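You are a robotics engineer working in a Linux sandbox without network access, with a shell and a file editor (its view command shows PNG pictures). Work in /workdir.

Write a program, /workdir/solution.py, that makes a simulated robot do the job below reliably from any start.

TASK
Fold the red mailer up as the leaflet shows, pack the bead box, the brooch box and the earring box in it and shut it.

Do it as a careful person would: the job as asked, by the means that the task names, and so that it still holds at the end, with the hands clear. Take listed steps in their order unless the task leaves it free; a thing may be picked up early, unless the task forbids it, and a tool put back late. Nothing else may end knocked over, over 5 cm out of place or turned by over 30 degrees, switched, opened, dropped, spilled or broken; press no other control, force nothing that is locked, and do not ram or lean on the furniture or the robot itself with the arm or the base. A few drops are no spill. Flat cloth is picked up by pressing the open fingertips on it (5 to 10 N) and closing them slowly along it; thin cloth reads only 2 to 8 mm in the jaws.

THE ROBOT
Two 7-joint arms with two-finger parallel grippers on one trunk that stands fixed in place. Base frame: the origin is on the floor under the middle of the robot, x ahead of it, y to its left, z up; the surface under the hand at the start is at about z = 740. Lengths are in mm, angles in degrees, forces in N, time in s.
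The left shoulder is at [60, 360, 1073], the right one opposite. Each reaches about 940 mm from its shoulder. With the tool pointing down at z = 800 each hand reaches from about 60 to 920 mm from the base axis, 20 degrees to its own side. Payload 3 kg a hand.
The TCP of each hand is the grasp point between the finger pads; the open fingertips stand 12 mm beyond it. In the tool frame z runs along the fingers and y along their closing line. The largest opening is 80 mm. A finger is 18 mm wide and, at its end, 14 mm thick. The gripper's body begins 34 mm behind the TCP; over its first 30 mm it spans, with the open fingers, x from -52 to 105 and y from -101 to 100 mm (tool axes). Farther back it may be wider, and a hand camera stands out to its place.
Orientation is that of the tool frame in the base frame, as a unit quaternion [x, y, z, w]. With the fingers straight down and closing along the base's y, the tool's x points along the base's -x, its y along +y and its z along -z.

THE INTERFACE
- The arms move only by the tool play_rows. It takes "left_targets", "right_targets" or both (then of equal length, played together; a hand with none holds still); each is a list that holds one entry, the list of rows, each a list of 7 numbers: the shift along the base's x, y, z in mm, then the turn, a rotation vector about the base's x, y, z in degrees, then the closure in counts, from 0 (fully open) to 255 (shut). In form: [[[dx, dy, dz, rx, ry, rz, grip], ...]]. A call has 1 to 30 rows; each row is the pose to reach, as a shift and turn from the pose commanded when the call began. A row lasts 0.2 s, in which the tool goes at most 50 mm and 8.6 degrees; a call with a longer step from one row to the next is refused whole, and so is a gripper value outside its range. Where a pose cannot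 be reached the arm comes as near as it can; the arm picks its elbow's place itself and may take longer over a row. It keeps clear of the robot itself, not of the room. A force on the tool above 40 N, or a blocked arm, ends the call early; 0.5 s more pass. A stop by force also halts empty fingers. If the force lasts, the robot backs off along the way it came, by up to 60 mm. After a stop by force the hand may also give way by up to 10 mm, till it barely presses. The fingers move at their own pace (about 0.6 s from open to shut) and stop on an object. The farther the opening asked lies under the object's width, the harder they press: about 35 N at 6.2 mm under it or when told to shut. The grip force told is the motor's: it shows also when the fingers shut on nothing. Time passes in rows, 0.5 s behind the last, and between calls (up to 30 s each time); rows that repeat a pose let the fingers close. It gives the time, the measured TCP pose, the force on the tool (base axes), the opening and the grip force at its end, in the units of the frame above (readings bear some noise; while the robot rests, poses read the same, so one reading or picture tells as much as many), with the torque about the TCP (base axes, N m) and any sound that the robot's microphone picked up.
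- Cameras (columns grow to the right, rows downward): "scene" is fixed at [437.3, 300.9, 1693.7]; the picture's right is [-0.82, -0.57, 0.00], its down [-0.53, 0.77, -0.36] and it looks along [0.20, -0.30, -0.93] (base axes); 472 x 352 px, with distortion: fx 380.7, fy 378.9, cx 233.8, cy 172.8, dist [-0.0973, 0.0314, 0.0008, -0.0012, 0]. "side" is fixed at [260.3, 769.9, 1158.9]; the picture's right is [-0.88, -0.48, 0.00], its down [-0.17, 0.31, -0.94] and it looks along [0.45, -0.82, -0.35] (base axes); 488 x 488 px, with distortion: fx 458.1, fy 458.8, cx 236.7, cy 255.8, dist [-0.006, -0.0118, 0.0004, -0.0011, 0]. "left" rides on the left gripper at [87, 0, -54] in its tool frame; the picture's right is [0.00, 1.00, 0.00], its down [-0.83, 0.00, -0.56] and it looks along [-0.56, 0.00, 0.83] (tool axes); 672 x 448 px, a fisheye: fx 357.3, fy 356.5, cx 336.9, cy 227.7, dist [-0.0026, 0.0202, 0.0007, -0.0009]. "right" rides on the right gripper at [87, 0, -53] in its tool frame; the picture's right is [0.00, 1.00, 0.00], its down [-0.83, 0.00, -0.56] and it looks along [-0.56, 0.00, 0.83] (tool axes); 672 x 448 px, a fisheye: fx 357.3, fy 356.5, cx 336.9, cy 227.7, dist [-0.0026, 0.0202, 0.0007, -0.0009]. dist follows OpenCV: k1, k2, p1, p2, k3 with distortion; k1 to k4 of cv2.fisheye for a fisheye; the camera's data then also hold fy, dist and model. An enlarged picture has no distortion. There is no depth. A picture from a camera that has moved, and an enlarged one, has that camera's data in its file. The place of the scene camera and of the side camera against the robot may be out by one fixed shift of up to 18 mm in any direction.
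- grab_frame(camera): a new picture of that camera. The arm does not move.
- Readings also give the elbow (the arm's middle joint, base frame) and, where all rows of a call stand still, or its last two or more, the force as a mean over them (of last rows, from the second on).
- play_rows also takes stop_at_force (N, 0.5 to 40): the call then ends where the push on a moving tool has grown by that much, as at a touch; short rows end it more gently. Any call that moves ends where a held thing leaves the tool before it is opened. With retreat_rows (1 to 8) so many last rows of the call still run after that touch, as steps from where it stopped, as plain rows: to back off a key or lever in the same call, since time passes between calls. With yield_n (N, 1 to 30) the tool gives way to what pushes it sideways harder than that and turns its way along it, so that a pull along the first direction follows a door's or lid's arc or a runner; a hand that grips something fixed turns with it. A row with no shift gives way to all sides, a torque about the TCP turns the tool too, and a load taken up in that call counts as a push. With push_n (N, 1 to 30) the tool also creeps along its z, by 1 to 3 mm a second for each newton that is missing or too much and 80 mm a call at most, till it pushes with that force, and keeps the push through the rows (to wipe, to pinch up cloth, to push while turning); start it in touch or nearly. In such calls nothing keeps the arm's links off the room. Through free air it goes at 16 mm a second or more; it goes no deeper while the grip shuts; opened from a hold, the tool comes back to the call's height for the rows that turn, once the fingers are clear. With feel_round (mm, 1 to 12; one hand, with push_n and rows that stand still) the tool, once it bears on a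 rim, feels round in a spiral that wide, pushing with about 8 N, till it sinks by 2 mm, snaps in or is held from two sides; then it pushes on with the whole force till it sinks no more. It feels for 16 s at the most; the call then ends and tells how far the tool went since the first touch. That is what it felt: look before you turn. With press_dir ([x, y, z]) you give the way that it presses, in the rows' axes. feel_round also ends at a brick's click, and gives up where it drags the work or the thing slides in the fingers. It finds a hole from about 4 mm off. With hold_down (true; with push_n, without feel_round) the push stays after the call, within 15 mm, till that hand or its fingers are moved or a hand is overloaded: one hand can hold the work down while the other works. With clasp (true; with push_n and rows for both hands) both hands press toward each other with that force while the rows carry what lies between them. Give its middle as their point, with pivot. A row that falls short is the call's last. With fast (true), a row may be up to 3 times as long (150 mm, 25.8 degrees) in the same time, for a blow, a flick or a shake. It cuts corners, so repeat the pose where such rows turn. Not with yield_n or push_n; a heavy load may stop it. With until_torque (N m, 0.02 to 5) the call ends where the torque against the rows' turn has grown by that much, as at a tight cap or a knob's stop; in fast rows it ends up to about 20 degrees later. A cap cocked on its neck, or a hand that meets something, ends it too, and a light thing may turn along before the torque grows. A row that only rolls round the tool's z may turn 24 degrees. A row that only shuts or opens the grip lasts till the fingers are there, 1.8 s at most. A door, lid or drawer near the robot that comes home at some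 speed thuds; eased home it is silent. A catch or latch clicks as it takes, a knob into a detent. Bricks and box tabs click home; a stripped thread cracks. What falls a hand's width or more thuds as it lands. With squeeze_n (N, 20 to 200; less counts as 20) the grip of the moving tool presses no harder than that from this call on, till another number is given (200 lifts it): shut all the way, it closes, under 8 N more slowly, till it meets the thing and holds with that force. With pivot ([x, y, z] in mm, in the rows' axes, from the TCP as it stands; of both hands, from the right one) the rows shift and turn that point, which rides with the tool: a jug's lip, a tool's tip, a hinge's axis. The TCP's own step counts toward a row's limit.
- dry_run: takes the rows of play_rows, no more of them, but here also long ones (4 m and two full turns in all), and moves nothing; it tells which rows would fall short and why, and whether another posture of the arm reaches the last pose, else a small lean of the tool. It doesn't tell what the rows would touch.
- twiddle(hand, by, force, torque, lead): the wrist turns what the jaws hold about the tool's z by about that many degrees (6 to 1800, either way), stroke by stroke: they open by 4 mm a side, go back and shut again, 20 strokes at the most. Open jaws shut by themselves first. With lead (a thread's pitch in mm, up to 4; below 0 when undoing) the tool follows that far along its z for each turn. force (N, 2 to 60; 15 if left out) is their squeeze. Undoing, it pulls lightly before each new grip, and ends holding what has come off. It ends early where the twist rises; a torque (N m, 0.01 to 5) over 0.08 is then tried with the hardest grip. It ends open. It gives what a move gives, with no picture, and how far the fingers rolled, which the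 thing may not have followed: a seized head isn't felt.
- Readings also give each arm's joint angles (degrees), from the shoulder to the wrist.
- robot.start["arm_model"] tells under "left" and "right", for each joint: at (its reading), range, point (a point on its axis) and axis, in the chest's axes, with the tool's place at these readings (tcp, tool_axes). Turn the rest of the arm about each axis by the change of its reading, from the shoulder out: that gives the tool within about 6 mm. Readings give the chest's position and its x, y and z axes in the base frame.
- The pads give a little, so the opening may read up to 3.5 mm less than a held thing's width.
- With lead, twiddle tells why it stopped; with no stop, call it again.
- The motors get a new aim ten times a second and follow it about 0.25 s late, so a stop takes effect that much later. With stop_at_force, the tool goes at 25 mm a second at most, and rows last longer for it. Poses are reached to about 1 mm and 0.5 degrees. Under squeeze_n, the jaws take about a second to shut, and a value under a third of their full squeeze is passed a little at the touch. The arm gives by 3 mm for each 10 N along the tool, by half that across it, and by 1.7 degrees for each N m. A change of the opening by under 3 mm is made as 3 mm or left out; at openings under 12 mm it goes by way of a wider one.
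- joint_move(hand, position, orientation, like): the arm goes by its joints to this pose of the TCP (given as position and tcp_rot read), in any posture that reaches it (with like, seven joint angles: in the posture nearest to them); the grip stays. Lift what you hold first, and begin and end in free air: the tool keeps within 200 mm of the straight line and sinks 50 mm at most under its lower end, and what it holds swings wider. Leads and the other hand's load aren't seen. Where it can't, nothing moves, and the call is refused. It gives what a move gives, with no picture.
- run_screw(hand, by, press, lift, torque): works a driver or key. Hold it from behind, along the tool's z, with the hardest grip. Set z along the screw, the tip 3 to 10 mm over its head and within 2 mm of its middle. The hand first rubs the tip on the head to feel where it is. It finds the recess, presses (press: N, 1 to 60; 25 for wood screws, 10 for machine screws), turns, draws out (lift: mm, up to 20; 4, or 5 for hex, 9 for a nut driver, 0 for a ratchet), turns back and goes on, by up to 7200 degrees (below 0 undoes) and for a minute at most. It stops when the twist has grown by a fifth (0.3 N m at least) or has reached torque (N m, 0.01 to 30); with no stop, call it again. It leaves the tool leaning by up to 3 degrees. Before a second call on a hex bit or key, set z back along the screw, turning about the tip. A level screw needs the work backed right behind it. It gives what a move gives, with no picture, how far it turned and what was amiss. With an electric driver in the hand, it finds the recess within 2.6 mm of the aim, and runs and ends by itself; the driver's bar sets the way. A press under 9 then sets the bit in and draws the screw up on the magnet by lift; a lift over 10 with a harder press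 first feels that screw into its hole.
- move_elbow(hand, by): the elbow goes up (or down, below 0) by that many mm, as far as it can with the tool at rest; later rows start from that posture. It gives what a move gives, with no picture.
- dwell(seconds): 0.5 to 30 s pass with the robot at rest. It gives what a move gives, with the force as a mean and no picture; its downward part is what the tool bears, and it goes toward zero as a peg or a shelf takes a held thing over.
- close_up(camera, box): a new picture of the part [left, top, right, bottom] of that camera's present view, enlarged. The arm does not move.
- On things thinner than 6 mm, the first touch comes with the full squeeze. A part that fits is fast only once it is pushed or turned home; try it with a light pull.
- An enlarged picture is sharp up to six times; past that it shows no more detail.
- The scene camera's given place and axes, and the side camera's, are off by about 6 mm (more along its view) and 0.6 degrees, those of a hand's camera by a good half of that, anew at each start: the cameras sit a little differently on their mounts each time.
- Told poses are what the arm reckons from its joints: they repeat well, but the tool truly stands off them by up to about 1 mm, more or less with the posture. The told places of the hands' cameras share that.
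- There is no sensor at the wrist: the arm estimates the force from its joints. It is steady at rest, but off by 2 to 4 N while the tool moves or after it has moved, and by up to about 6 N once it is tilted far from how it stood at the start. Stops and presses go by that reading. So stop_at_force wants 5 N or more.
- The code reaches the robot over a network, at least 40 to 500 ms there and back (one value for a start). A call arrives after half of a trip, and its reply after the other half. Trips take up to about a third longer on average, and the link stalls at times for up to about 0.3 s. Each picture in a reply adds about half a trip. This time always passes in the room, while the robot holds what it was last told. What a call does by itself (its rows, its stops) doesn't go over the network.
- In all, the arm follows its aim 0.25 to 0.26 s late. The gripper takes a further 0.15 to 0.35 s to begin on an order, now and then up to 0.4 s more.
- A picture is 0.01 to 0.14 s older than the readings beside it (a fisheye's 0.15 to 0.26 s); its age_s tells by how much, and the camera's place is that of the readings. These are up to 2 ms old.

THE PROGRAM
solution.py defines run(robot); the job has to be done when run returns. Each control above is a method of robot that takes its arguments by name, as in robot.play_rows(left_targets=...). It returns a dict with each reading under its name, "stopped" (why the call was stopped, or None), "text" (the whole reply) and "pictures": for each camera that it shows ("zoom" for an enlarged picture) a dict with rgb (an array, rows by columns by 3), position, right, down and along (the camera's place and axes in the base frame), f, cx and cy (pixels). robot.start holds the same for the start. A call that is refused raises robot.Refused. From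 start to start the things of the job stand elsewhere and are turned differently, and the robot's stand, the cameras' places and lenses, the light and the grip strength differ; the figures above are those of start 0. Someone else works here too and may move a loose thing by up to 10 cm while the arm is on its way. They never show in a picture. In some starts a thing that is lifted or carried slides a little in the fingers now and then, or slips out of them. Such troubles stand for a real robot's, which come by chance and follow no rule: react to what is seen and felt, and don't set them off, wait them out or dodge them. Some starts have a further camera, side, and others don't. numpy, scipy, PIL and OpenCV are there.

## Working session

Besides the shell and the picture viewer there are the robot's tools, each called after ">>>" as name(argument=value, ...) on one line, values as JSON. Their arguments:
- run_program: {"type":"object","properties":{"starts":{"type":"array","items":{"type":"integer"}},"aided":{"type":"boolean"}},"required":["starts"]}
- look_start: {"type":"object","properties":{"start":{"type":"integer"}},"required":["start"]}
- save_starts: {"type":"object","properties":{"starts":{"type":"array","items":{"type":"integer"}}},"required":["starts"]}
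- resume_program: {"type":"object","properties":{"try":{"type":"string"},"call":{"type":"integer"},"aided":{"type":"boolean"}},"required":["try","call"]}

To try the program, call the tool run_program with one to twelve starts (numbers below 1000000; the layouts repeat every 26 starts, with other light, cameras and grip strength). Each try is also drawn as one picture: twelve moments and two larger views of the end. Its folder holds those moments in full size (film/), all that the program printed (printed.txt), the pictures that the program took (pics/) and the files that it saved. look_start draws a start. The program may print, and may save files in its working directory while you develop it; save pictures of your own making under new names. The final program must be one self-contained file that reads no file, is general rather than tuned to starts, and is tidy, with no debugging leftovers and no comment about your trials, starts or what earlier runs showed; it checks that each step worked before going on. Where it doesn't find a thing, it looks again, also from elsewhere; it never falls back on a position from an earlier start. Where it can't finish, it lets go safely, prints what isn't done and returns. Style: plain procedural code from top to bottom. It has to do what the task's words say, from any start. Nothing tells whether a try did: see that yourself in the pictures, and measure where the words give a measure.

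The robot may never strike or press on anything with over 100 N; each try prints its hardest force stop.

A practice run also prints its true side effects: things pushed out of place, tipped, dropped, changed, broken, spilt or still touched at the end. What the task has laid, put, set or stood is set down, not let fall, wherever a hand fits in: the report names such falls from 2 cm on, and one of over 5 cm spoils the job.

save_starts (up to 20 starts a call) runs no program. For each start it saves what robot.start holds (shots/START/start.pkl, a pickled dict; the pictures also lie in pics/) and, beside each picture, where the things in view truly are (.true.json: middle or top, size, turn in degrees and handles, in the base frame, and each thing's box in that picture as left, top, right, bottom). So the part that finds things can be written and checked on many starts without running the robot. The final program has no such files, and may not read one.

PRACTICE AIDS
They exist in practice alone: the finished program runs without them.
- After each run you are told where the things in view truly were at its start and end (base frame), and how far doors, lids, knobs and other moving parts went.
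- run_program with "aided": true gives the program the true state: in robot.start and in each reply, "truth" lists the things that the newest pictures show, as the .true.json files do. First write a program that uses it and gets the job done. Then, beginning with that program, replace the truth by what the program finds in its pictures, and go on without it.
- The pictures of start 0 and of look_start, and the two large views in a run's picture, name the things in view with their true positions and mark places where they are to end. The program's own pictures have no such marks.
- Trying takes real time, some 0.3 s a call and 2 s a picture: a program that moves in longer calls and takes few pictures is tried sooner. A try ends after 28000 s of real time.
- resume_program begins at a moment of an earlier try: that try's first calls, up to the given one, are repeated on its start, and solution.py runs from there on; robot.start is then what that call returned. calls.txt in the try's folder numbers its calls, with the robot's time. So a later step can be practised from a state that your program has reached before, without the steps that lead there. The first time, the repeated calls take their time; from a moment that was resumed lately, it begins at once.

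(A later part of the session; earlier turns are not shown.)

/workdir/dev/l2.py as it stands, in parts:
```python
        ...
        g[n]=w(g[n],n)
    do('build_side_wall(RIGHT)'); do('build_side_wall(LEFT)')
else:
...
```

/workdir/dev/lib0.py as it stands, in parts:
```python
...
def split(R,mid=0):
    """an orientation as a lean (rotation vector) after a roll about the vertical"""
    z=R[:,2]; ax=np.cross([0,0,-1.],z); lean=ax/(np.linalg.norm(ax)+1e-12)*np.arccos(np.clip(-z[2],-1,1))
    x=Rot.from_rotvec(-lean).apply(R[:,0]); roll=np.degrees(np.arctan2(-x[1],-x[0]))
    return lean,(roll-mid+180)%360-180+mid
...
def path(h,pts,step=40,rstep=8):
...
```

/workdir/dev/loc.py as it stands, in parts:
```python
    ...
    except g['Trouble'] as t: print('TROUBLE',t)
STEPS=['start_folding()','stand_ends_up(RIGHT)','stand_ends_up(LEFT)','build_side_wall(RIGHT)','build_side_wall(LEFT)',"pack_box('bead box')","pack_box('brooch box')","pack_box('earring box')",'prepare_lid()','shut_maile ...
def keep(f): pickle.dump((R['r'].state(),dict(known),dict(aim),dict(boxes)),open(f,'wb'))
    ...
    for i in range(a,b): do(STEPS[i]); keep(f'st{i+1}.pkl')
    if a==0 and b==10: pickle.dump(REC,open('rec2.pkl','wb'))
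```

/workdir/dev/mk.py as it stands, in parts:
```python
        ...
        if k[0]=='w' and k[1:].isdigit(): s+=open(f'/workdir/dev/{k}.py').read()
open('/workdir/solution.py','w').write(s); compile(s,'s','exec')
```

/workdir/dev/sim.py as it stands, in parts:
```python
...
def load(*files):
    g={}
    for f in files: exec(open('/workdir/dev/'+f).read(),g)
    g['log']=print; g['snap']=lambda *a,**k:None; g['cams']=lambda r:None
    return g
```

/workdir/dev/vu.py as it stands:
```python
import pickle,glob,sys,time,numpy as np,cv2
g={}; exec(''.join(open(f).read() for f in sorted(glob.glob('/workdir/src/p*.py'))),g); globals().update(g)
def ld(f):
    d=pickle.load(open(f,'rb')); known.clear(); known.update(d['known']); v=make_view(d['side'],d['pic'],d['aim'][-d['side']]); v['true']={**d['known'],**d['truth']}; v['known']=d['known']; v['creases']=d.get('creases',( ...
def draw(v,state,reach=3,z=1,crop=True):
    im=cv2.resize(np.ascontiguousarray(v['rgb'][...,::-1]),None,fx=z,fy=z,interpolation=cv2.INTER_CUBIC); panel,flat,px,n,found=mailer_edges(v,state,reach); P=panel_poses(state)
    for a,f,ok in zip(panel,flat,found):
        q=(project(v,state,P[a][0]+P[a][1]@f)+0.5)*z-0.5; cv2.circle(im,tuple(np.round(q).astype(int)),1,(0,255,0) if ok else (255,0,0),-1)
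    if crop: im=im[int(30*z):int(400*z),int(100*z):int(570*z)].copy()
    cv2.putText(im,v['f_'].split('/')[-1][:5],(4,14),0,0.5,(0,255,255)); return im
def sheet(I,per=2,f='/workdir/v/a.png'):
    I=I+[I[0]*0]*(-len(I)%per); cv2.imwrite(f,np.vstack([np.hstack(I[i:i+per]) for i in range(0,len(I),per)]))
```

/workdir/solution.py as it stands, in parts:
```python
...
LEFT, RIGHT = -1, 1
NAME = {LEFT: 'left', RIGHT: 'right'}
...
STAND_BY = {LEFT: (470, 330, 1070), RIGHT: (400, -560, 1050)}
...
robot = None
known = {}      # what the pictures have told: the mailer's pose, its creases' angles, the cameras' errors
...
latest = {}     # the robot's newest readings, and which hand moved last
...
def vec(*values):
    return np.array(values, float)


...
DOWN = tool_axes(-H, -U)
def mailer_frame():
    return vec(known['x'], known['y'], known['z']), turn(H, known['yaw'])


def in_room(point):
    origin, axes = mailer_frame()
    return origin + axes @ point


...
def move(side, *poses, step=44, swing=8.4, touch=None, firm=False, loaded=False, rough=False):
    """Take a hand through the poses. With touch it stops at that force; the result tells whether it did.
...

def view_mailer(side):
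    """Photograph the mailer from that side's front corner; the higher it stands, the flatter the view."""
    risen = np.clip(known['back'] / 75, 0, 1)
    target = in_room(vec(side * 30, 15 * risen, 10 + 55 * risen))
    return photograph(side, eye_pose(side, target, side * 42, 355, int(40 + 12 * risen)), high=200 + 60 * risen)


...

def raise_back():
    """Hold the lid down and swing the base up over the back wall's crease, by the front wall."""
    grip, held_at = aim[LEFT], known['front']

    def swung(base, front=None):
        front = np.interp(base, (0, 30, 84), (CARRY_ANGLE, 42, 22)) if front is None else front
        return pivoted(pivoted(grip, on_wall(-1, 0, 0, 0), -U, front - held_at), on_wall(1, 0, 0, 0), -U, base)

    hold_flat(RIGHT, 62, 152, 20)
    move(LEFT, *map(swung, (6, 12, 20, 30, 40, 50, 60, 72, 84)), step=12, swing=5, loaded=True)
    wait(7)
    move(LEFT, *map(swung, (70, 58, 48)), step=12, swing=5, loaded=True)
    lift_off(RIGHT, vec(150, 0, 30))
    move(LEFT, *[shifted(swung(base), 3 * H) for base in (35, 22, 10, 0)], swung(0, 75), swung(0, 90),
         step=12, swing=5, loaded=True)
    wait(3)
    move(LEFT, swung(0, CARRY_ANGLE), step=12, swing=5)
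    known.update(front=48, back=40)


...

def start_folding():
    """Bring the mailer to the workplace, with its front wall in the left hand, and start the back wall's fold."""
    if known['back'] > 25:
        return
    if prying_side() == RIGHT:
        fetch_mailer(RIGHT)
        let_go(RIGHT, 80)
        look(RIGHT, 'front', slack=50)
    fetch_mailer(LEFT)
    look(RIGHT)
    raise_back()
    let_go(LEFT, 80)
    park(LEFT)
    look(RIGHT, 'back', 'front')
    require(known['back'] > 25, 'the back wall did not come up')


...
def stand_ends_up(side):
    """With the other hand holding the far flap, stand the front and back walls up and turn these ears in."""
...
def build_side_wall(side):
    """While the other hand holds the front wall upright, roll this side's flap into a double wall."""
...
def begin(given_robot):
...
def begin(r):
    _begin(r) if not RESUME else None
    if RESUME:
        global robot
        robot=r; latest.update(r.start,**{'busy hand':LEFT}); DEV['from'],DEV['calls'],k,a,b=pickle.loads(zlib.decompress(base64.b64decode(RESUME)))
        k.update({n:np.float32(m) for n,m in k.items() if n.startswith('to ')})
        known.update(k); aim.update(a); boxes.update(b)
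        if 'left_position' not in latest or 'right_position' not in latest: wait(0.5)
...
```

View /workdir/v/q1.png

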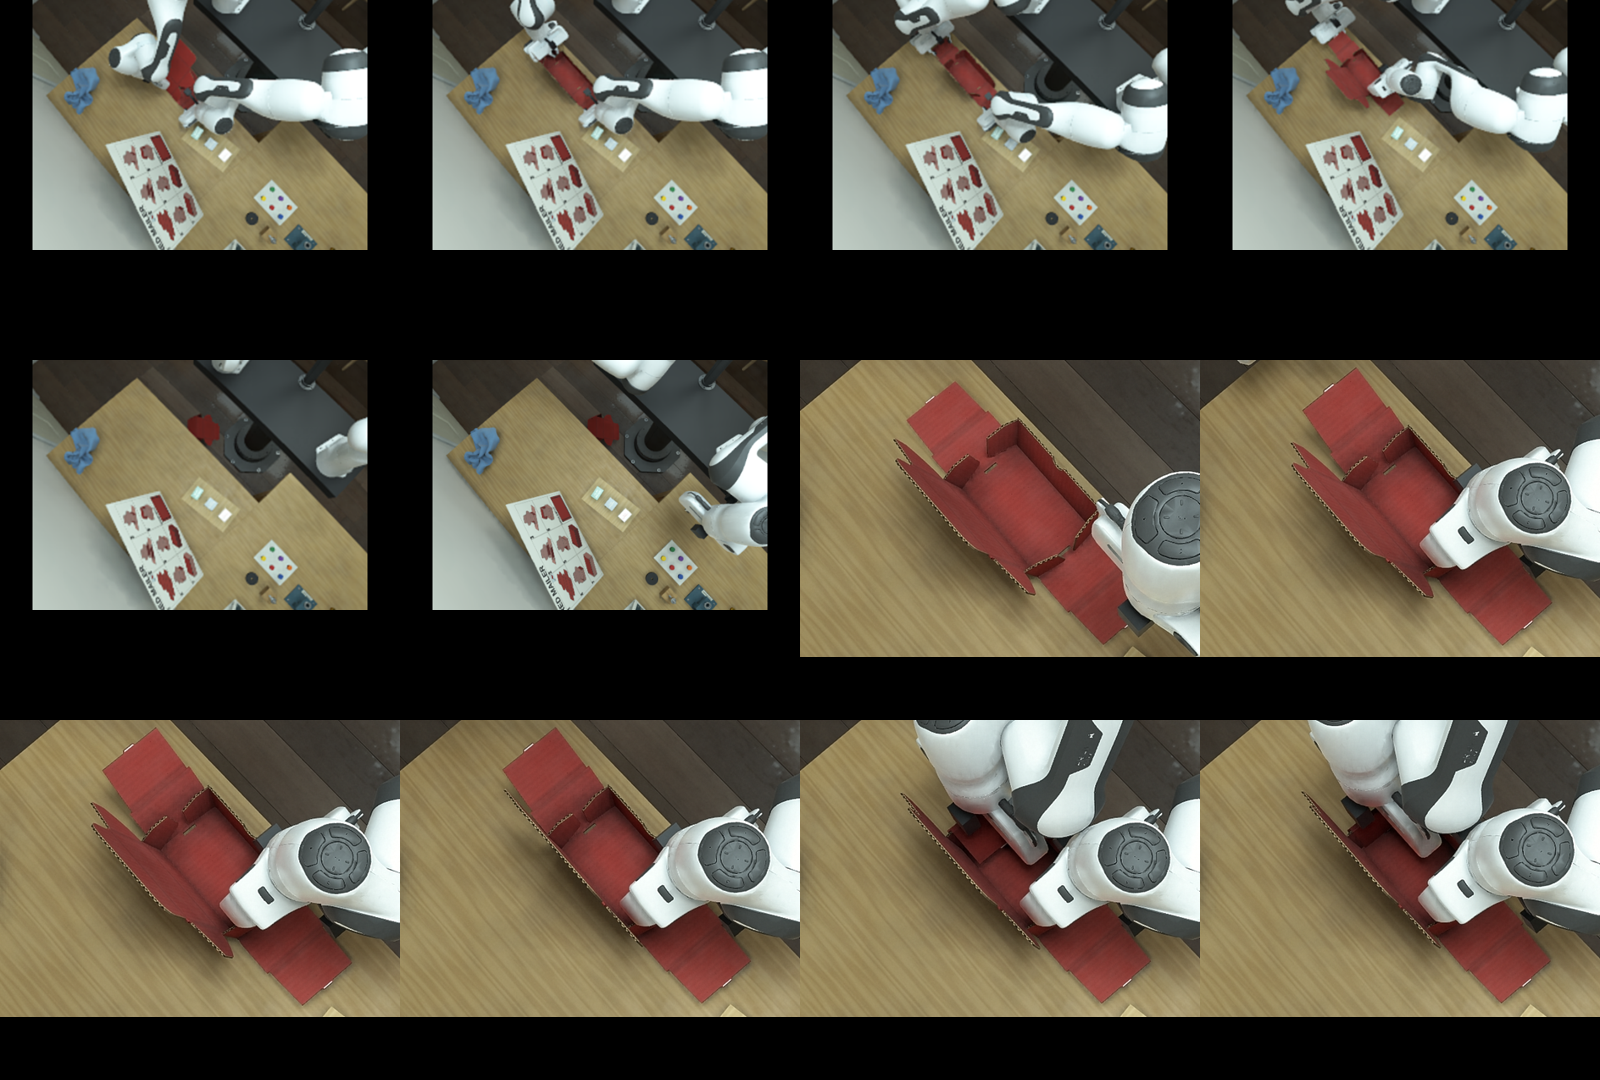

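```bash
cd /workdir/dev; cat > el.py <<'E'
import pickle,numpy as np,base64,zlib
from scipy.spatial.transform import Rotation as Rot
R=pickle.load(open('rec2.pkl','rb')); out=[]; last={}
st=['start_folding()','stand_ends_up(RIGHT)','stand_ends_up(LEFT)','build_side_wall(RIGHT)']
R=[r for r in R if r[0] in st]; i0=next(i for i,r in enumerate(R) if r[1]=='raise_back'); i0=max(i for i in range(i0) if R[i][1]=='view_mailer' and R[i-1][1]!='view_mailer')
out.append(('init',-1,[(R[i0][5],R[i0][6])])); R=R[i0:]
for i,(s,f,side,p,a,_,_) in enumerate(R):
    end=i+1==len(R) or R[i+1][2]!=side or (R[i+1][1]!=f and (f in('park','view_mailer') or R[i+1][1] in('park','view_mailer')))
    if i==0 or out[-1][0]: out.append(['',side,[]])
    l=last.get(side)
    if end or l is None or np.linalg.norm(p-l[0])>38 or np.degrees(Rot.from_matrix(a@l[1].T).magnitude())>7.4: out[-1][2].append((p,a)); last[side]=(p,a)
    if end: out[-1][0]=f
print([(o[0],o[1],len(o[2])) for o in out],sum(len(o[2]) for o in out))
s=''.join(open(f'/workdir/src/p{i}.py').read() for i in(1,2,3,4))
s+=f"\nDATA={base64.b64encode(zlib.compress(pickle.dumps(out))).decode()!r}\n"+'''
import pickle,base64,zlib,os,time
def log(*a):
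    with open('log.txt','a') as f: print(*a,file=f)
def run(r):
    begin(r); k=(int(re.findall(r'start(\\d+)',os.getcwd())[-1])-1052)//26 if re.findall(r'start(\\d+)',os.getcwd()) else -1
    open('c.txt','w').write('x'); log(os.getcwd(),k,os.path.getmtime('c.txt')%10000)
    if k<0: k=np.random.default_rng().integers(12)
    x,y,yaw=[(535,-260,-92),(565,-185,-95),(565,-240,-95),(535,-220,-92),(560,-85,-98),(620,-175,-95)][k//2]; fix=k%2; log(x,y,fix)
    known.update(x=x,y=y,yaw=yaw,z=740+32); A=mailer_frame()[1]
    def el(s): return f"{np.round(latest[NAME[s]+'_elbow']).astype(int).tolist()} q{np.round(latest[NAME[s]+'_joint angles']).astype(int).tolist()}"
    move(RIGHT,(vec(*STAND_BY[RIGHT]),DOWN,80))
    for f,side,rows in pickle.loads(zlib.decompress(base64.b64decode(DATA))):
        P=[(in_room(p),A@a,60) for p,a in rows]
        try: (travel if f=='init' else move)(side,*P,step=49,swing=8.5,rough=True)
        except Exception as e: log('  EXC',e)
        log(f,NAME[side],round(latest['clock']),el(side),'REACH '+latest['text'].split('row')[-1][:70].replace('\\n',' ') if 'out of reach' in latest['text'] else '')
        if fix and f=='park':
            try: latest.update(robot.move_elbow(hand=NAME[side],by=150)); log('   elbow',round(latest['clock']),el(side),[l for l in latest['text'].split('\\n') if not l.startswith(('clock','left_','right_','chest'))])
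            except Exception as e: log('  EXC',e)
    log(os.path.getmtime('log.txt')%10000)
'''
open('/workdir/solution.py','w').write(s)
E
python el.py; python -c "
import pickle;S=pickle.load(open('/workdir/shots/0/start.pkl','rb'));print([k for k in S]);print(S['arm_model']['right']['range'])"
```

```text
[('init', -1, 1), ('view_mailer', 1, 9), ('press_down', 1, 13), ('raise_back', -1, 9), ('lift_off', 1, 4), ('let_go_of_front', -1, 8), ('park', -1, 9), ('view_mailer', 1, 13), ('press_down', -1, 11), ('view_mailer', 1, 1), ('overfold_back', 1, 31), ('view_mailer', 1, 5), ('overfold_front', 1, 9), ('view_mailer', 1, 9), ('fold_ears', 1, 25), ('view_mailer', 1, 17), ('park', 1, 5), ('lift_off', -1, 2), ('press_down', 1, 11), ('view_mailer', -1, 14), ('fold_ears', -1, 24), ('view_mailer', -1, 17), ('park', -1, 5), ('lift_off', 1, 2), ('view_mailer', 1, 15), ('park', 1, 6), ('build_side_wall', -1, 10), ('raise_flap', 1, 11), ('raise_flap', -1, 1), ('raise_flap', 1, 2), ('raise_flap', -1, 2), ('raise_flap', 1, 6), ('view_mailer', 1, 14), ('build_side_wall', 1, 20), ('park', 1, 5), ('let_go_of_front', -1, 2), ('park', -1, 9), ('view_mailer', 1, 7)] 364
['stopped', 'text', 'clock', 'left_position', 'left_tcp_rot', 'left_ft_force', 'left_torque', 'left_grip_width', 'left_grasp_force', 'left_joint angles', 'left_elbow', 'right_position', 'right_tcp_rot', 'right_ft_force', 'right_torque', 'right_grip_width', 'right_grasp_force', 'right_joint angles', 'right_elbow', 'chest position', 'chest axes', 'pictures', 'arm_model']
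[[-164.0, 164.0], [-99.0, 99.0], [-164.0, 164.0], [6.0, 174.0], [-164.0, 164.0], [-33.0, 179.0], [-209.0, 119.0]]
```

```bash
cd /workdir/dev; cat m1.py | head -40
```

```text
from vu import *
import json
def views_of(d):
    out=[]
    for f in sorted(glob.glob(d+'/pics/0[0-2][0-9]_[lr]*.json')):
        n=int(f.split('/')[-1][:3])
        if n==0 or 'true' in f: continue
        j=json.load(open(f)); j['rgb']=cv2.imread(f[:-5]+'.png')[...,::-1]
        j={k:(np.array(x) if isinstance(x,list) else x) for k,x in j.items()}
        out.append(make_view(LEFT if 'left' in f else RIGHT,j,(vec(0,0,5000),np.eye(3),0)))
    return out[:7]
def truth(n):
    th={}
    for f in glob.glob(f'/workdir/shots/{n%26}/pics/*.true.json'):
        j=json.load(open(f)); th.update({t['name']:t for t in (j if isinstance(j,list) else j.get('things',[]))})
    return th
def setup(n,views=None):
    th=truth(n); known.clear(); known.update(dict.fromkeys(CREASES+mount_keys(LEFT)+mount_keys(RIGHT),0.)); m=th['red mailer']; known.update(z=740.,x=m['centre'][0],y=m['centre'][1],yaw=m['yaw'])
    boxes.clear(); boxes.update({k:dict(name=k,x=th[k]['centre'][0],y=th[k]['centre'][1],z=754.,yaw=th[k]['yaw']) for k in BOX_SIZE if k in th})
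    ds=[d for d in sorted(glob.glob('/workdir/runs/0[23][0-9]_start*')) if int(d.split('start')[1])%26==n and int(d.split('/')[-1][:3])>=28]
    if ds: views=views_of(ds[-1])
    else:
        d=pickle.load(open(f'/workdir/shots/{n}/start.pkl','rb')); views=[make_view(s,d['pictures'][NAME[s]],(vec(0,0,5000),np.eye(3),0)) for s in NAME]
    map_table(views); known['workplace']=choose_workplace(); return views,th
if __name__=='__main__':
    I=[]
    for n in map(int,sys.argv[1:]):
        views,th=setup(n); t0=time.time(); route=choose_route(); spot=spot_on_cloth(); print(n,len(views),route[[7,-1]].round().tolist(),spot,round(time.time()-t0,1))
        im=np.zeros(MAP_X.shape+(3,),np.float32); c_=np.zeros(MAP_X.shape)
        for v in views: c,seen=from_above(v,'colour'); im+=c*seen[...,None]; c_+=seen
        im=np.uint8(im/np.maximum(c_,1)[...,None])[...,::-1].copy()
        for m,col in zip(('to edge','to things','to cloth'),((255,255,0),(255,0,255),(255,0,0))): cv2.drawContours(im,cv2.findContours(np.uint8(known[m]<0),cv2.RETR_LIST,1)[0],-1,col)
        for c,col in((route[7],(0,160,0)),(route[-1],(0,255,255))):
            for p in PANELS.values(): cv2.polylines(im,[np.int32(to_cells(np.array(p[3])@turn(H,c[2])[:2,:2].T+c[:2]))],True,col)
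        if spot is not None: cv2.circle(im,np.int32(to_cells(spot)).tolist(),4,(0,0,0),-1)
        im=im[15:285,40:400][::-1,::-1].copy(); cv2.putText(im,str(n),(3,16),0,0.6,(0,255,255),2); I.append(im)
    sheet(I,4)
```

>>> run_program(starts=[1052,1078,1104,1130,1156,1182,1208,1234,1260,1286,1312,1338], aided=true)

```text
start 1052: the program ran to its end; ended at 153 s after 42 calls; force stops 0; side effects: none; picture: runs/035_start1052/film.png
truly, at the start (base frame, mm): red mailer middle [620.0, -257.0, 741.0], turned -82.0 degrees; bead box middle [625.0, 37.0, 754.0], turned -167.0 degrees; red mailer inside top [624.0, -256.0, 743.0], turned -82.0 degrees; brooch box middle [614.0, 115.0, 754.0], turned -172.0 degrees; earring box middle [602.0, 192.0, 754.0], turned -176.0 degrees; narrow plywood board middle [614.0, 115.0, 743.0], turned -172.0 degrees; red mailer front wall middle [538.0, -268.0, 741.0], turned to 0.0 degrees (shut 90.0, open 0.0); red mailer right front ear middle [553.0, -374.0, 741.0], turned to -0.0 degrees (shut 90.0, open 0.0); red mailer right outer wall middle [636.0, -376.0, 741.0], turned to -0.0 degrees (shut 90.0, open 0.0); red mailer back wall middle [702.0, -245.0, 741.0], turned to -0.0 degrees (shut 90.0, open 0.0); red mailer right wall top middle [641.0, -410.0, 741.0], turned to -0.0 degrees (shut 90.0, open 0.0); red mailer right back ear middle [715.0, -352.0, 741.0], turned to 0.0 degrees (shut 90.0, open 0.0); red mailer left front ear middle [524.0, -161.0, 741.0], turned to -0.0 degrees (shut 90.0, open 0.0); red mailer right inner wall middle [645.0, -444.0, 741.0], turned to -0.0 degrees (shut 90.0, open 0.0); red mailer left outer wall middle [603.0, -138.0, 741.0], turned to -0.0 degrees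 (shut 90.0, open 0.0); red mailer left back ear middle [686.0, -139.0, 741.0], turned to 0.0 degrees (shut 90.0, open 0.0)
truly, at the end (base frame, mm): red mailer middle [620.0, -257.0, 741.0], turned -82.0 degrees; bead box middle [625.0, 37.0, 754.0], turned -167.0 degrees; red mailer inside top [624.0, -256.0, 743.0], turned -82.0 degrees; brooch box middle [614.0, 115.0, 754.0], turned -172.0 degrees; earring box middle [602.0, 192.0, 754.0], turned -176.0 degrees; red mailer left inner wall middle [594.0, -70.0, 741.0], turned to -0.0 degrees (shut 90.0, open 0.0); red mailer left wall top middle [599.0, -103.0, 741.0], turned to -0.0 degrees (shut 90.0, open 0.0); narrow plywood board middle [614.0, 115.0, 743.0], turned -172.0 degrees; red mailer left outer wall middle [603.0, -138.0, 741.0], turned to -0.0 degrees (shut 90.0, open 0.0); red mailer left front ear middle [524.0, -161.0, 741.0], turned to -0.0 degrees (shut 90.0, open 0.0); red mailer left back ear middle [686.0, -139.0, 741.0], turned to 0.0 degrees (shut 90.0, open 0.0); red mailer right front ear middle [553.0, -374.0, 741.0], turned to -0.0 degrees (shut 90.0, open 0.0); red mailer front wall middle [538.0, -268.0, 741.0], turned to 0.0 degrees (shut 90.0, open 0.0); red mailer left lid wing middle [769.0, -135.0, 741.0], turned to 0.0 degrees (shut 90.0, open 0.0); red mailer right outer wall middle [636.0, -376.0, 741.0], turned to -0.0 degrees (shut 90.0, open 0.0); red mailer right wall top middle [641.0, -410.0, 741.0], turned to -0.0 degrees (shut 90.0, open 0.0)
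truly, parts that move: red mailer front wall turns from 90 (shut) to 0 (open) degrees: 0 at the start, 0 to 0 on the way, 0 at the end; red mailer right front ear turns from 90 (shut) to 0 (open) degrees: -0 at the start, -0 to -0 on the way, -0 at the end; red mailer right outer wall turns from 90 (shut) to 0 (open) degrees: -0 at the start, -0 to -0 on the way, -0 at the end; red mailer back wall turns from 90 (shut) to 0 (open) degrees: -0 at the start, -0 to -0 on the way, -0 at the end; red mailer right wall top turns from 90 (shut) to 0 (open) degrees: -0 at the start, -0 to -0 on the way, -0 at the end; red mailer right back ear turns from 90 (shut) to 0 (open) degrees: 0 at the start, 0 to 0 on the way, 0 at the end; red mailer left front ear turns from 90 (shut) to 0 (open) degrees: -0 at the start, -0 to -0 on the way, -0 at the end; red mailer right inner wall turns from 90 (shut) to 0 (open) degrees: -0 at the start, -0 to -0 on the way, -0 at the end

start 1078: the program ran to its end; ended at 154 s after 48 calls; force stops 0; side effects: none; picture: runs/035_start1078/film.png
truly, at the start (base frame, mm): red mailer middle [619.0, -257.0, 741.0], turned -82.0 degrees; bead box middle [625.0, 37.0, 754.0], turned -167.0 degrees; red mailer inside top [623.0, -256.0, 743.0], turned -82.0 degrees; brooch box middle [614.0, 114.0, 754.0], turned -172.0 degrees; earring box middle [602.0, 191.0, 754.0], turned -176.0 degrees; red mailer front wall middle [538.0, -268.0, 741.0], turned to 0.0 degrees (shut 90.0, open 0.0); red mailer left front ear middle [524.0, -161.0, 741.0], turned to -0.0 degrees (shut 90.0, open 0.0); red mailer right front ear middle [553.0, -375.0, 741.0], turned to -0.0 degrees (shut 90.0, open 0.0); red mailer left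 outer wall middle [603.0, -138.0, 741.0], turned to -0.0 degrees (shut 90.0, open 0.0); red mailer right outer wall middle [636.0, -376.0, 741.0], turned to -0.0 degrees (shut 90.0, open 0.0); red mailer left wall top middle [598.0, -104.0, 741.0], turned to -0.0 degrees (shut 90.0, open 0.0); red mailer right wall top middle [640.0, -410.0, 741.0], turned to -0.0 degrees (shut 90.0, open 0.0); red mailer back wall middle [702.0, -246.0, 741.0], turned to -0.0 degrees (shut 90.0, open 0.0); red mailer left inner wall middle [594.0, -70.0, 741.0], turned to -0.0 degrees (shut 90.0, open 0.0); red mailer left back ear middle [686.0, -139.0, 741.0], turned to 0.0 degrees (shut 90.0, open 0.0); red mailer right inner wall middle [645.0, -444.0, 741.0], turned to -0.0 degrees (shut 90.0, open 0.0)
truly, at the end (base frame, mm): red mailer middle [619.0, -257.0, 741.0], turned -82.0 degrees; bead box middle [625.0, 37.0, 754.0], turned -167.0 degrees; red mailer inside top [623.0, -256.0, 743.0], turned -82.0 degrees; brooch box middle [614.0, 114.0, 754.0], turned -172.0 degrees; earring box middle [602.0, 191.0, 754.0], turned -176.0 degrees; red mailer left inner wall middle [594.0, -70.0, 741.0], turned to -0.0 degrees (shut 90.0, open 0.0); red mailer left wall top middle [598.0, -104.0, 741.0], turned to -0.0 degrees (shut 90.0, open 0.0); narrow plywood board middle [614.0, 114.0, 743.0], turned -172.0 degrees; red mailer left outer wall middle [603.0, -138.0, 741.0], turned to -0.0 degrees (shut 90.0, open 0.0); red mailer left front ear middle [524.0, -161.0, 741.0], turned to -0.0 degrees (shut 90.0, open 0.0); red mailer left back ear middle [686.0, -139.0, 741.0], turned to 0.0 degrees (shut 90.0, open 0.0); red mailer right front ear middle [553.0, -375.0, 741.0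], turned to -0.0 degrees (shut 90.0, open 0.0); red mailer front wall middle [538.0, -268.0, 741.0], turned to 0.0 degrees (shut 90.0, open 0.0); red mailer left lid wing middle [769.0, -136.0, 741.0], turned to 0.0 degrees (shut 90.0, open 0.0); red mailer right outer wall middle [636.0, -376.0, 741.0], turned to -0.0 degrees (shut 90.0, open 0.0); red mailer right wall top middle [640.0, -410.0, 741.0], turned to -0.0 degrees (shut 90.0, open 0.0)
truly, parts that move: red mailer front wall turns from 90 (shut) to 0 (open) degrees: 0 at the start, 0 to 0 on the way, 0 at the end; red mailer left front ear turns from 90 (shut) to 0 (open) degrees: -0 at the start, -0 to -0 on the way, -0 at the end; red mailer right front ear turns from 90 (shut) to 0 (open) degrees: -0 at the start, -0 to -0 on the way, -0 at the end; red mailer left outer wall turns from 90 (shut) to 0 (open) degrees: -0 at the start, -0 to -0 on the way, -0 at the end; red mailer right outer wall turns from 90 (shut) to 0 (open) degrees: -0 at the start, -0 to -0 on the way, -0 at the end; red mailer left wall top turns from 90 (shut) to 0 (open) degrees: -0 at the start, -0 to -0 on the way, -0 at the end; red mailer right wall top turns from 90 (shut) to 0 (open) degrees: -0 at the start, -0 to -0 on the way, -0 at the end; red mailer back wall turns from 90 (shut) to 0 (open) degrees: -0 at the start, -0 to -0 on the way, -0 at the end

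start 1104: the program ran to its end; ended at 163 s after 42 calls; force stops 0; side effects: none; picture: runs/035_start1104/film.png
truly, at the start (base frame, mm): red mailer middle [620.0, -257.0, 741.0], turned -82.0 degrees; bead box middle [625.0, 37.0, 754.0], turned -167.0 degrees; red mailer inside top [624.0, -256.0, 743.0], turned -82.0 degrees; brooch box middle [614.0, 115.0, 754.0], turned -172.0 degrees; earring box middle [602.0, 192.0, 754.0], turned -176.0 degrees; narrow plywood board middle [614.0, 115.0, 743.0], turned -172.0 degrees; red mailer front wall middle [538.0, -268.0, 741.0], turned to 0.0 degrees (shut 90.0, open 0.0); red mailer right front ear middle [553.0, -374.0, 741.0], turned to -0.0 degrees (shut 90.0, open 0.0); red mailer left front ear middle [524.0, -161.0, 741.0], turned to -0.0 degrees (shut 90.0, open 0.0); mailer leaflet middle [888.0, 92.0, 873.0], turned -104.0 degrees; red mailer right outer wall middle [636.0, -376.0, 741.0], turned to -0.0 degrees (shut 90.0, open 0.0); red mailer left outer wall middle [603.0, -138.0, 741.0], turned to -0.0 degrees (shut 90.0, open 0.0); red mailer right wall top middle [641.0, -410.0, 741.0], turned to -0.0 degrees (shut 90.0, open 0.0); red mailer left inner wall middle [594.0, -70.0, 741.0], turned to -0.0 degrees (shut 90.0, open 0.0); red mailer back wall middle [702.0, -245.0, 741.0], turned to -0.0 degrees (shut 90.0, open 0.0); red mailer left wall top middle [599.0, -103.0, 741.0], turned to -0.0 degrees (shut 90.0, open 0.0)
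truly, at the end (base frame, mm): red mailer middle [620.0, -257.0, 741.0], turned -82.0 degrees; bead box middle [625.0, 37.0, 754.0], turned -167.0 degrees; red mailer inside top [624.0, -256.0, 743.0], turned -82.0 degrees; brooch box middle [614.0, 115.0, 754.0], turned -172.0 degrees; earring box middle [602.0, 192.0, 754.0], turned -176.0 degrees; narrow plywood board middle [614.0, 115.0, 743.0], turned -172.0 degrees; red mailer left inner wall middle [594.0, -70.0, 741.0], turned to -0.0 degrees (shut 90.0, open 0.0); red mailer left wall top middle [599.0, -103.0, 741.0], turned to -0.0 degrees (shut 90.0, open 0.0); red mailer left outer wall middle [603.0, -138.0, 741.0], turned to -0.0 degrees (shut 90.0, open 0.0); red mailer right front ear middle [553.0, -374.0, 741.0], turned to -0.0 degrees (shut 90.0, open 0.0); red mailer front wall middle [538.0, -268.0, 741.0], turned to 0.0 degrees (shut 90.0, open 0.0); red mailer left front ear middle [524.0, -161.0, 741.0], turned to -0.0 degrees (shut 90.0, open 0.0); red mailer left back ear middle [686.0, -139.0, 741.0], turned to 0.0 degrees (shut 90.0, open 0.0); mailer leaflet middle [888.0, 92.0, 873.0], turned -104.0 degrees; red mailer right outer wall middle [636.0, -376.0, 741.0], turned to -0.0 degrees (shut 90.0, open 0.0); red mailer right wall top middle [641.0, -410.0, 741.0], turned to -0.0 degrees (shut 90.0, open 0.0)
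truly, parts that move: red mailer front wall turns from 90 (shut) to 0 (open) degrees: 0 at the start, 0 to 0 on the way, 0 at the end; red mailer right front ear turns from 90 (shut) to 0 (open) degrees: -0 at the start, -0 to -0 on the way, -0 at the end; red mailer left front ear turns from 90 (shut) to 0 (open) degrees: -0 at the start, -0 to -0 on the way, -0 at the end; red mailer right outer wall turns from 90 (shut) to 0 (open) degrees: -0 at the start, -0 to -0 on the way, -0 at the end; red mailer left outer wall turns from 90 (shut) to 0 (open) degrees: -0 at the start, -0 to -0 on the way, -0 at the end; red mailer right wall top turns from 90 (shut) to 0 (open) degrees: -0 at the start, -0 to -0 on the way, -0 at the end; red mailer left inner wall turns from 90 (shut) to 0 (open) degrees: -0 at the start, -0 to -0 on the way, -0 at the end; red mailer back wall turns from 90 (shut) to 0 (open) degrees: -0 at the start, -0 to -0 on the way, -0 at the end

start 1130: the program ran to its end; ended at 169 s after 48 calls; force stops 0; side effects: none; picture: runs/035_start1130/film.png
truly, at the start (base frame, mm): red mailer middle [619.0, -257.0, 741.0], turned -82.0 degrees; bead box middle [625.0, 37.0, 754.0], turned -167.0 degrees; red mailer inside top [623.0, -256.0, 743.0], turned -82.0 degrees; brooch box middle [614.0, 114.0, 754.0], turned -172.0 degrees; earring box middle [602.0, 191.0, 754.0], turned -176.0 degrees; red mailer right front ear middle [553.0, -375.0, 741.0], turned to -0.0 degrees (shut 90.0, open 0.0); red mailer right outer wall middle [636.0, -376.0, 741.0], turned to -0.0 degrees (shut 90.0, open 0.0); red mailer front wall middle [538.0, -268.0, 741.0], turned to 0.0 degrees (shut 90.0, open 0.0); red mailer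 right wall top middle [640.0, -410.0, 741.0], turned to -0.0 degrees (shut 90.0, open 0.0); narrow plywood board middle [614.0, 114.0, 743.0], turned -172.0 degrees; red mailer right inner wall middle [645.0, -444.0, 741.0], turned to -0.0 degrees (shut 90.0, open 0.0); red mailer right back ear middle [715.0, -352.0, 741.0], turned to 0.0 degrees (shut 90.0, open 0.0); red mailer back wall middle [702.0, -246.0, 741.0], turned to -0.0 degrees (shut 90.0, open 0.0); red mailer left front ear middle [524.0, -161.0, 741.0], turned to -0.0 degrees (shut 90.0, open 0.0); red mailer left outer wall middle [603.0, -138.0, 741.0], turned to -0.0 degrees (shut 90.0, open 0.0); red mailer right lid wing middle [796.0, -334.0, 741.0], turned to 0.0 degrees (shut 90.0, open 0.0)
truly, at the end (base frame, mm): red mailer middle [619.0, -257.0, 741.0], turned -82.0 degrees; bead box middle [625.0, 37.0, 754.0], turned -167.0 degrees; red mailer inside top [623.0, -256.0, 743.0], turned -82.0 degrees; brooch box middle [614.0, 114.0, 754.0], turned -172.0 degrees; earring box middle [602.0, 191.0, 754.0], turned -176.0 degrees; narrow plywood board middle [614.0, 114.0, 743.0], turned -172.0 degrees; red mailer left inner wall middle [594.0, -70.0, 741.0], turned to -0.0 degrees (shut 90.0, open 0.0); red mailer left wall top middle [598.0, -104.0, 741.0], turned to -0.0 degrees (shut 90.0, open 0.0); red mailer left outer wall middle [603.0, -138.0, 741.0], turned to -0.0 degrees (shut 90.0, open 0.0); red mailer right front ear middle [553.0, -375.0, 741.0], turned to -0.0 degrees (shut 90.0, open 0.0); red mailer front wall middle [538.0, -268.0, 741.0], turned to 0.0 degrees (shut 90.0, open 0.0); red mailer left front ear middle [524.0, -161.0, 741.0], turned to -0.0 degrees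 (shut 90.0, open 0.0); red mailer left back ear middle [686.0, -139.0, 741.0], turned to 0.0 degrees (shut 90.0, open 0.0); mailer leaflet middle [888.0, 92.0, 873.0], turned -104.0 degrees; red mailer right outer wall middle [636.0, -376.0, 741.0], turned to -0.0 degrees (shut 90.0, open 0.0); red mailer right wall top middle [640.0, -410.0, 741.0], turned to -0.0 degrees (shut 90.0, open 0.0)
truly, parts that move: red mailer right front ear turns from 90 (shut) to 0 (open) degrees: -0 at the start, -0 to -0 on the way, -0 at the end; red mailer right outer wall turns from 90 (shut) to 0 (open) degrees: -0 at the start, -0 to -0 on the way, -0 at the end; red mailer front wall turns from 90 (shut) to 0 (open) degrees: 0 at the start, 0 to 0 on the way, 0 at the end; red mailer right wall top turns from 90 (shut) to 0 (open) degrees: -0 at the start, -0 to -0 on the way, -0 at the end; red mailer right inner wall turns from 90 (shut) to 0 (open) degrees: -0 at the start, -0 to -0 on the way, -0 at the end; red mailer right back ear turns from 90 (shut) to 0 (open) degrees: 0 at the start, 0 to 0 on the way, 0 at the end; red mailer back wall turns from 90 (shut) to 0 (open) degrees: -0 at the start, -0 to -0 on the way, -0 at the end; red mailer left front ear turns from 90 (shut) to 0 (open) degrees: -0 at the start, -0 to -0 on the way, -0 at the end

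start 1156: the program ran to its end; ended at 149 s after 42 calls; force stops 0; side effects: none; picture: runs/035_start1156/film.png
truly, at the start (base frame, mm): red mailer middle [620.0, -257.0, 741.0], turned -82.0 degrees; bead box middle [625.0, 37.0, 754.0], turned -167.0 degrees; red mailer inside top [624.0, -256.0, 743.0], turned -82.0 degrees; brooch box middle [614.0, 115.0, 754.0], turned -172.0 degrees; earring box middle [602.0, 192.0, 754.0], turned -176.0 degrees; red mailer front wall middle [538.0, -268.0, 741.0], turned to 0.0 degrees (shut 90.0, open 0.0); red mailer left front ear middle [524.0, -161.0, 741.0], turned to -0.0 degrees (shut 90.0, open 0.0); narrow plywood board middle [614.0, 115.0, 743.0], turned -172.0 degrees; red mailer left outer wall middle [603.0, -138.0, 741.0], turned to -0.0 degrees (shut 90.0, open 0.0); red mailer right front ear middle [553.0, -374.0, 741.0], turned to -0.0 degrees (shut 90.0, open 0.0); red mailer left wall top middle [599.0, -103.0, 741.0], turned to -0.0 degrees (shut 90.0, open 0.0); red mailer left inner wall middle [594.0, -70.0, 741.0], turned to -0.0 degrees (shut 90.0, open 0.0); red mailer right outer wall middle [636.0, -376.0, 741.0], turned to -0.0 degrees (shut 90.0, open 0.0); red mailer back wall middle [702.0, -245.0, 741.0], turned to -0.0 degrees (shut 90.0, open 0.0); red mailer left back ear middle [686.0, -139.0, 741.0], turned to 0.0 degrees (shut 90.0, open 0.0); mailer leaflet middle [888.0, 92.0, 873.0], turned -104.0 degrees
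truly, at the end (base frame, mm): red mailer middle [620.0, -257.0, 741.0], turned -82.0 degrees; bead box middle [625.0, 37.0, 754.0], turned -167.0 degrees; red mailer inside top [624.0, -256.0, 743.0], turned -82.0 degrees; brooch box middle [614.0, 115.0, 754.0], turned -172.0 degrees; earring box middle [602.0, 192.0, 754.0], turned -176.0 degrees; red mailer left inner wall middle [594.0, -70.0, 741.0], turned to -0.0 degrees (shut 90.0, open 0.0); narrow plywood board middle [614.0, 115.0, 743.0], turned -172.0 degrees; red mailer left wall top middle [599.0, -103.0, 741.0], turned to -0.0 degrees (shut 90.0, open 0.0); red mailer left outer wall middle [603.0, -138.0, 741.0], turned to -0.0 degrees (shut 90.0, open 0.0); red mailer left front ear middle [524.0, -161.0, 741.0], turned to -0.0 degrees (shut 90.0, open 0.0); red mailer left back ear middle [686.0, -139.0, 741.0], turned to 0.0 degrees (shut 90.0, open 0.0); red mailer right front ear middle [553.0, -374.0, 741.0], turned to -0.0 degrees (shut 90.0, open 0.0); red mailer front wall middle [538.0, -268.0, 741.0], turned to 0.0 degrees (shut 90.0, open 0.0); red mailer left lid wing middle [769.0, -135.0, 741.0], turned to 0.0 degrees (shut 90.0, open 0.0); mailer leaflet middle [888.0, 92.0, 873.0], turned -104.0 degrees; red mailer right outer wall middle [636.0, -376.0, 741.0], turned to -0.0 degrees (shut 90.0, open 0.0)
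truly, parts that move: red mailer front wall turns from 90 (shut) to 0 (open) degrees: 0 at the start, 0 to 0 on the way, 0 at the end; red mailer left front ear turns from 90 (shut) to 0 (open) degrees: -0 at the start, -0 to -0 on the way, -0 at the end; red mailer left outer wall turns from 90 (shut) to 0 (open) degrees: -0 at the start, -0 to -0 on the way, -0 at the end; red mailer right front ear turns from 90 (shut) to 0 (open) degrees: -0 at the start, -0 to -0 on the way, -0 at the end; red mailer left wall top turns from 90 (shut) to 0 (open) degrees: -0 at the start, -0 to -0 on the way, -0 at the end; red mailer left inner wall turns from 90 (shut) to 0 (open) degrees: -0 at the start, -0 to -0 on the way, -0 at the end; red mailer right outer wall turns from 90 (shut) to 0 (open) degrees: -0 at the start, -0 to -0 on the way, -0 at the end; red mailer back wall turns from 90 (shut) to 0 (open) degrees: -0 at the start, -0 to -0 on the way, -0 at the end

start 1182: the program ran to its end; ended at 160 s after 48 calls; force stops 0; side effects: none; picture: runs/035_start1182/film.png
truly, at the start (base frame, mm): red mailer middle [619.0, -257.0, 741.0], turned -82.0 degrees; bead box middle [625.0, 37.0, 754.0], turned -167.0 degrees; red mailer inside top [623.0, -256.0, 743.0], turned -82.0 degrees; brooch box middle [614.0, 114.0, 754.0], turned -172.0 degrees; earring box middle [602.0, 191.0, 754.0], turned -176.0 degrees; red mailer front wall middle [538.0, -268.0, 741.0], turned to 0.0 degrees (shut 90.0, open 0.0); red mailer left front ear middle [524.0, -161.0, 741.0], turned to -0.0 degrees (shut 90.0, open 0.0); narrow plywood board middle [614.0, 114.0, 743.0], turned -172.0 degrees; red mailer left outer wall middle [603.0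, -138.0, 741.0], turned to -0.0 degrees (shut 90.0, open 0.0); red mailer right front ear middle [553.0, -375.0, 741.0], turned to -0.0 degrees (shut 90.0, open 0.0); red mailer left wall top middle [598.0, -104.0, 741.0], turned to -0.0 degrees (shut 90.0, open 0.0); red mailer back wall middle [702.0, -246.0, 741.0], turned to -0.0 degrees (shut 90.0, open 0.0); red mailer right outer wall middle [636.0, -376.0, 741.0], turned to -0.0 degrees (shut 90.0, open 0.0); red mailer left back ear middle [686.0, -139.0, 741.0], turned to 0.0 degrees (shut 90.0, open 0.0); yellow clay slug middle [608.0, 445.0, 752.0], turned -90.0 degrees; red mailer left inner wall middle [594.0, -70.0, 741.0], turned to -0.0 degrees (shut 90.0, open 0.0)
truly, at the end (base frame, mm): red mailer middle [619.0, -257.0, 741.0], turned -82.0 degrees; bead box middle [625.0, 37.0, 754.0], turned -167.0 degrees; red mailer inside top [623.0, -256.0, 743.0], turned -82.0 degrees; brooch box middle [614.0, 114.0, 754.0], turned -172.0 degrees; earring box middle [602.0, 191.0, 754.0], turned -176.0 degrees; red mailer left inner wall middle [594.0, -70.0, 741.0], turned to -0.0 degrees (shut 90.0, open 0.0); narrow plywood board middle [614.0, 114.0, 743.0], turned -172.0 degrees; red mailer left wall top middle [598.0, -104.0, 741.0], turned to -0.0 degrees (shut 90.0, open 0.0); red mailer left outer wall middle [603.0, -138.0, 741.0], turned to -0.0 degrees (shut 90.0, open 0.0); red mailer left front ear middle [524.0, -161.0, 741.0], turned to -0.0 degrees (shut 90.0, open 0.0); red mailer left back ear middle [686.0, -139.0, 741.0], turned to 0.0 degrees (shut 90.0, open 0.0); red mailer right front ear middle [553.0, -375.0, 741.0], turned to -0.0 degrees (shut 90.0, open 0.0); red mailer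 front wall middle [538.0, -268.0, 741.0], turned to 0.0 degrees (shut 90.0, open 0.0); red mailer left lid wing middle [769.0, -136.0, 741.0], turned to 0.0 degrees (shut 90.0, open 0.0); mailer leaflet middle [888.0, 92.0, 873.0], turned -104.0 degrees; red mailer right outer wall middle [636.0, -376.0, 741.0], turned to -0.0 degrees (shut 90.0, open 0.0)
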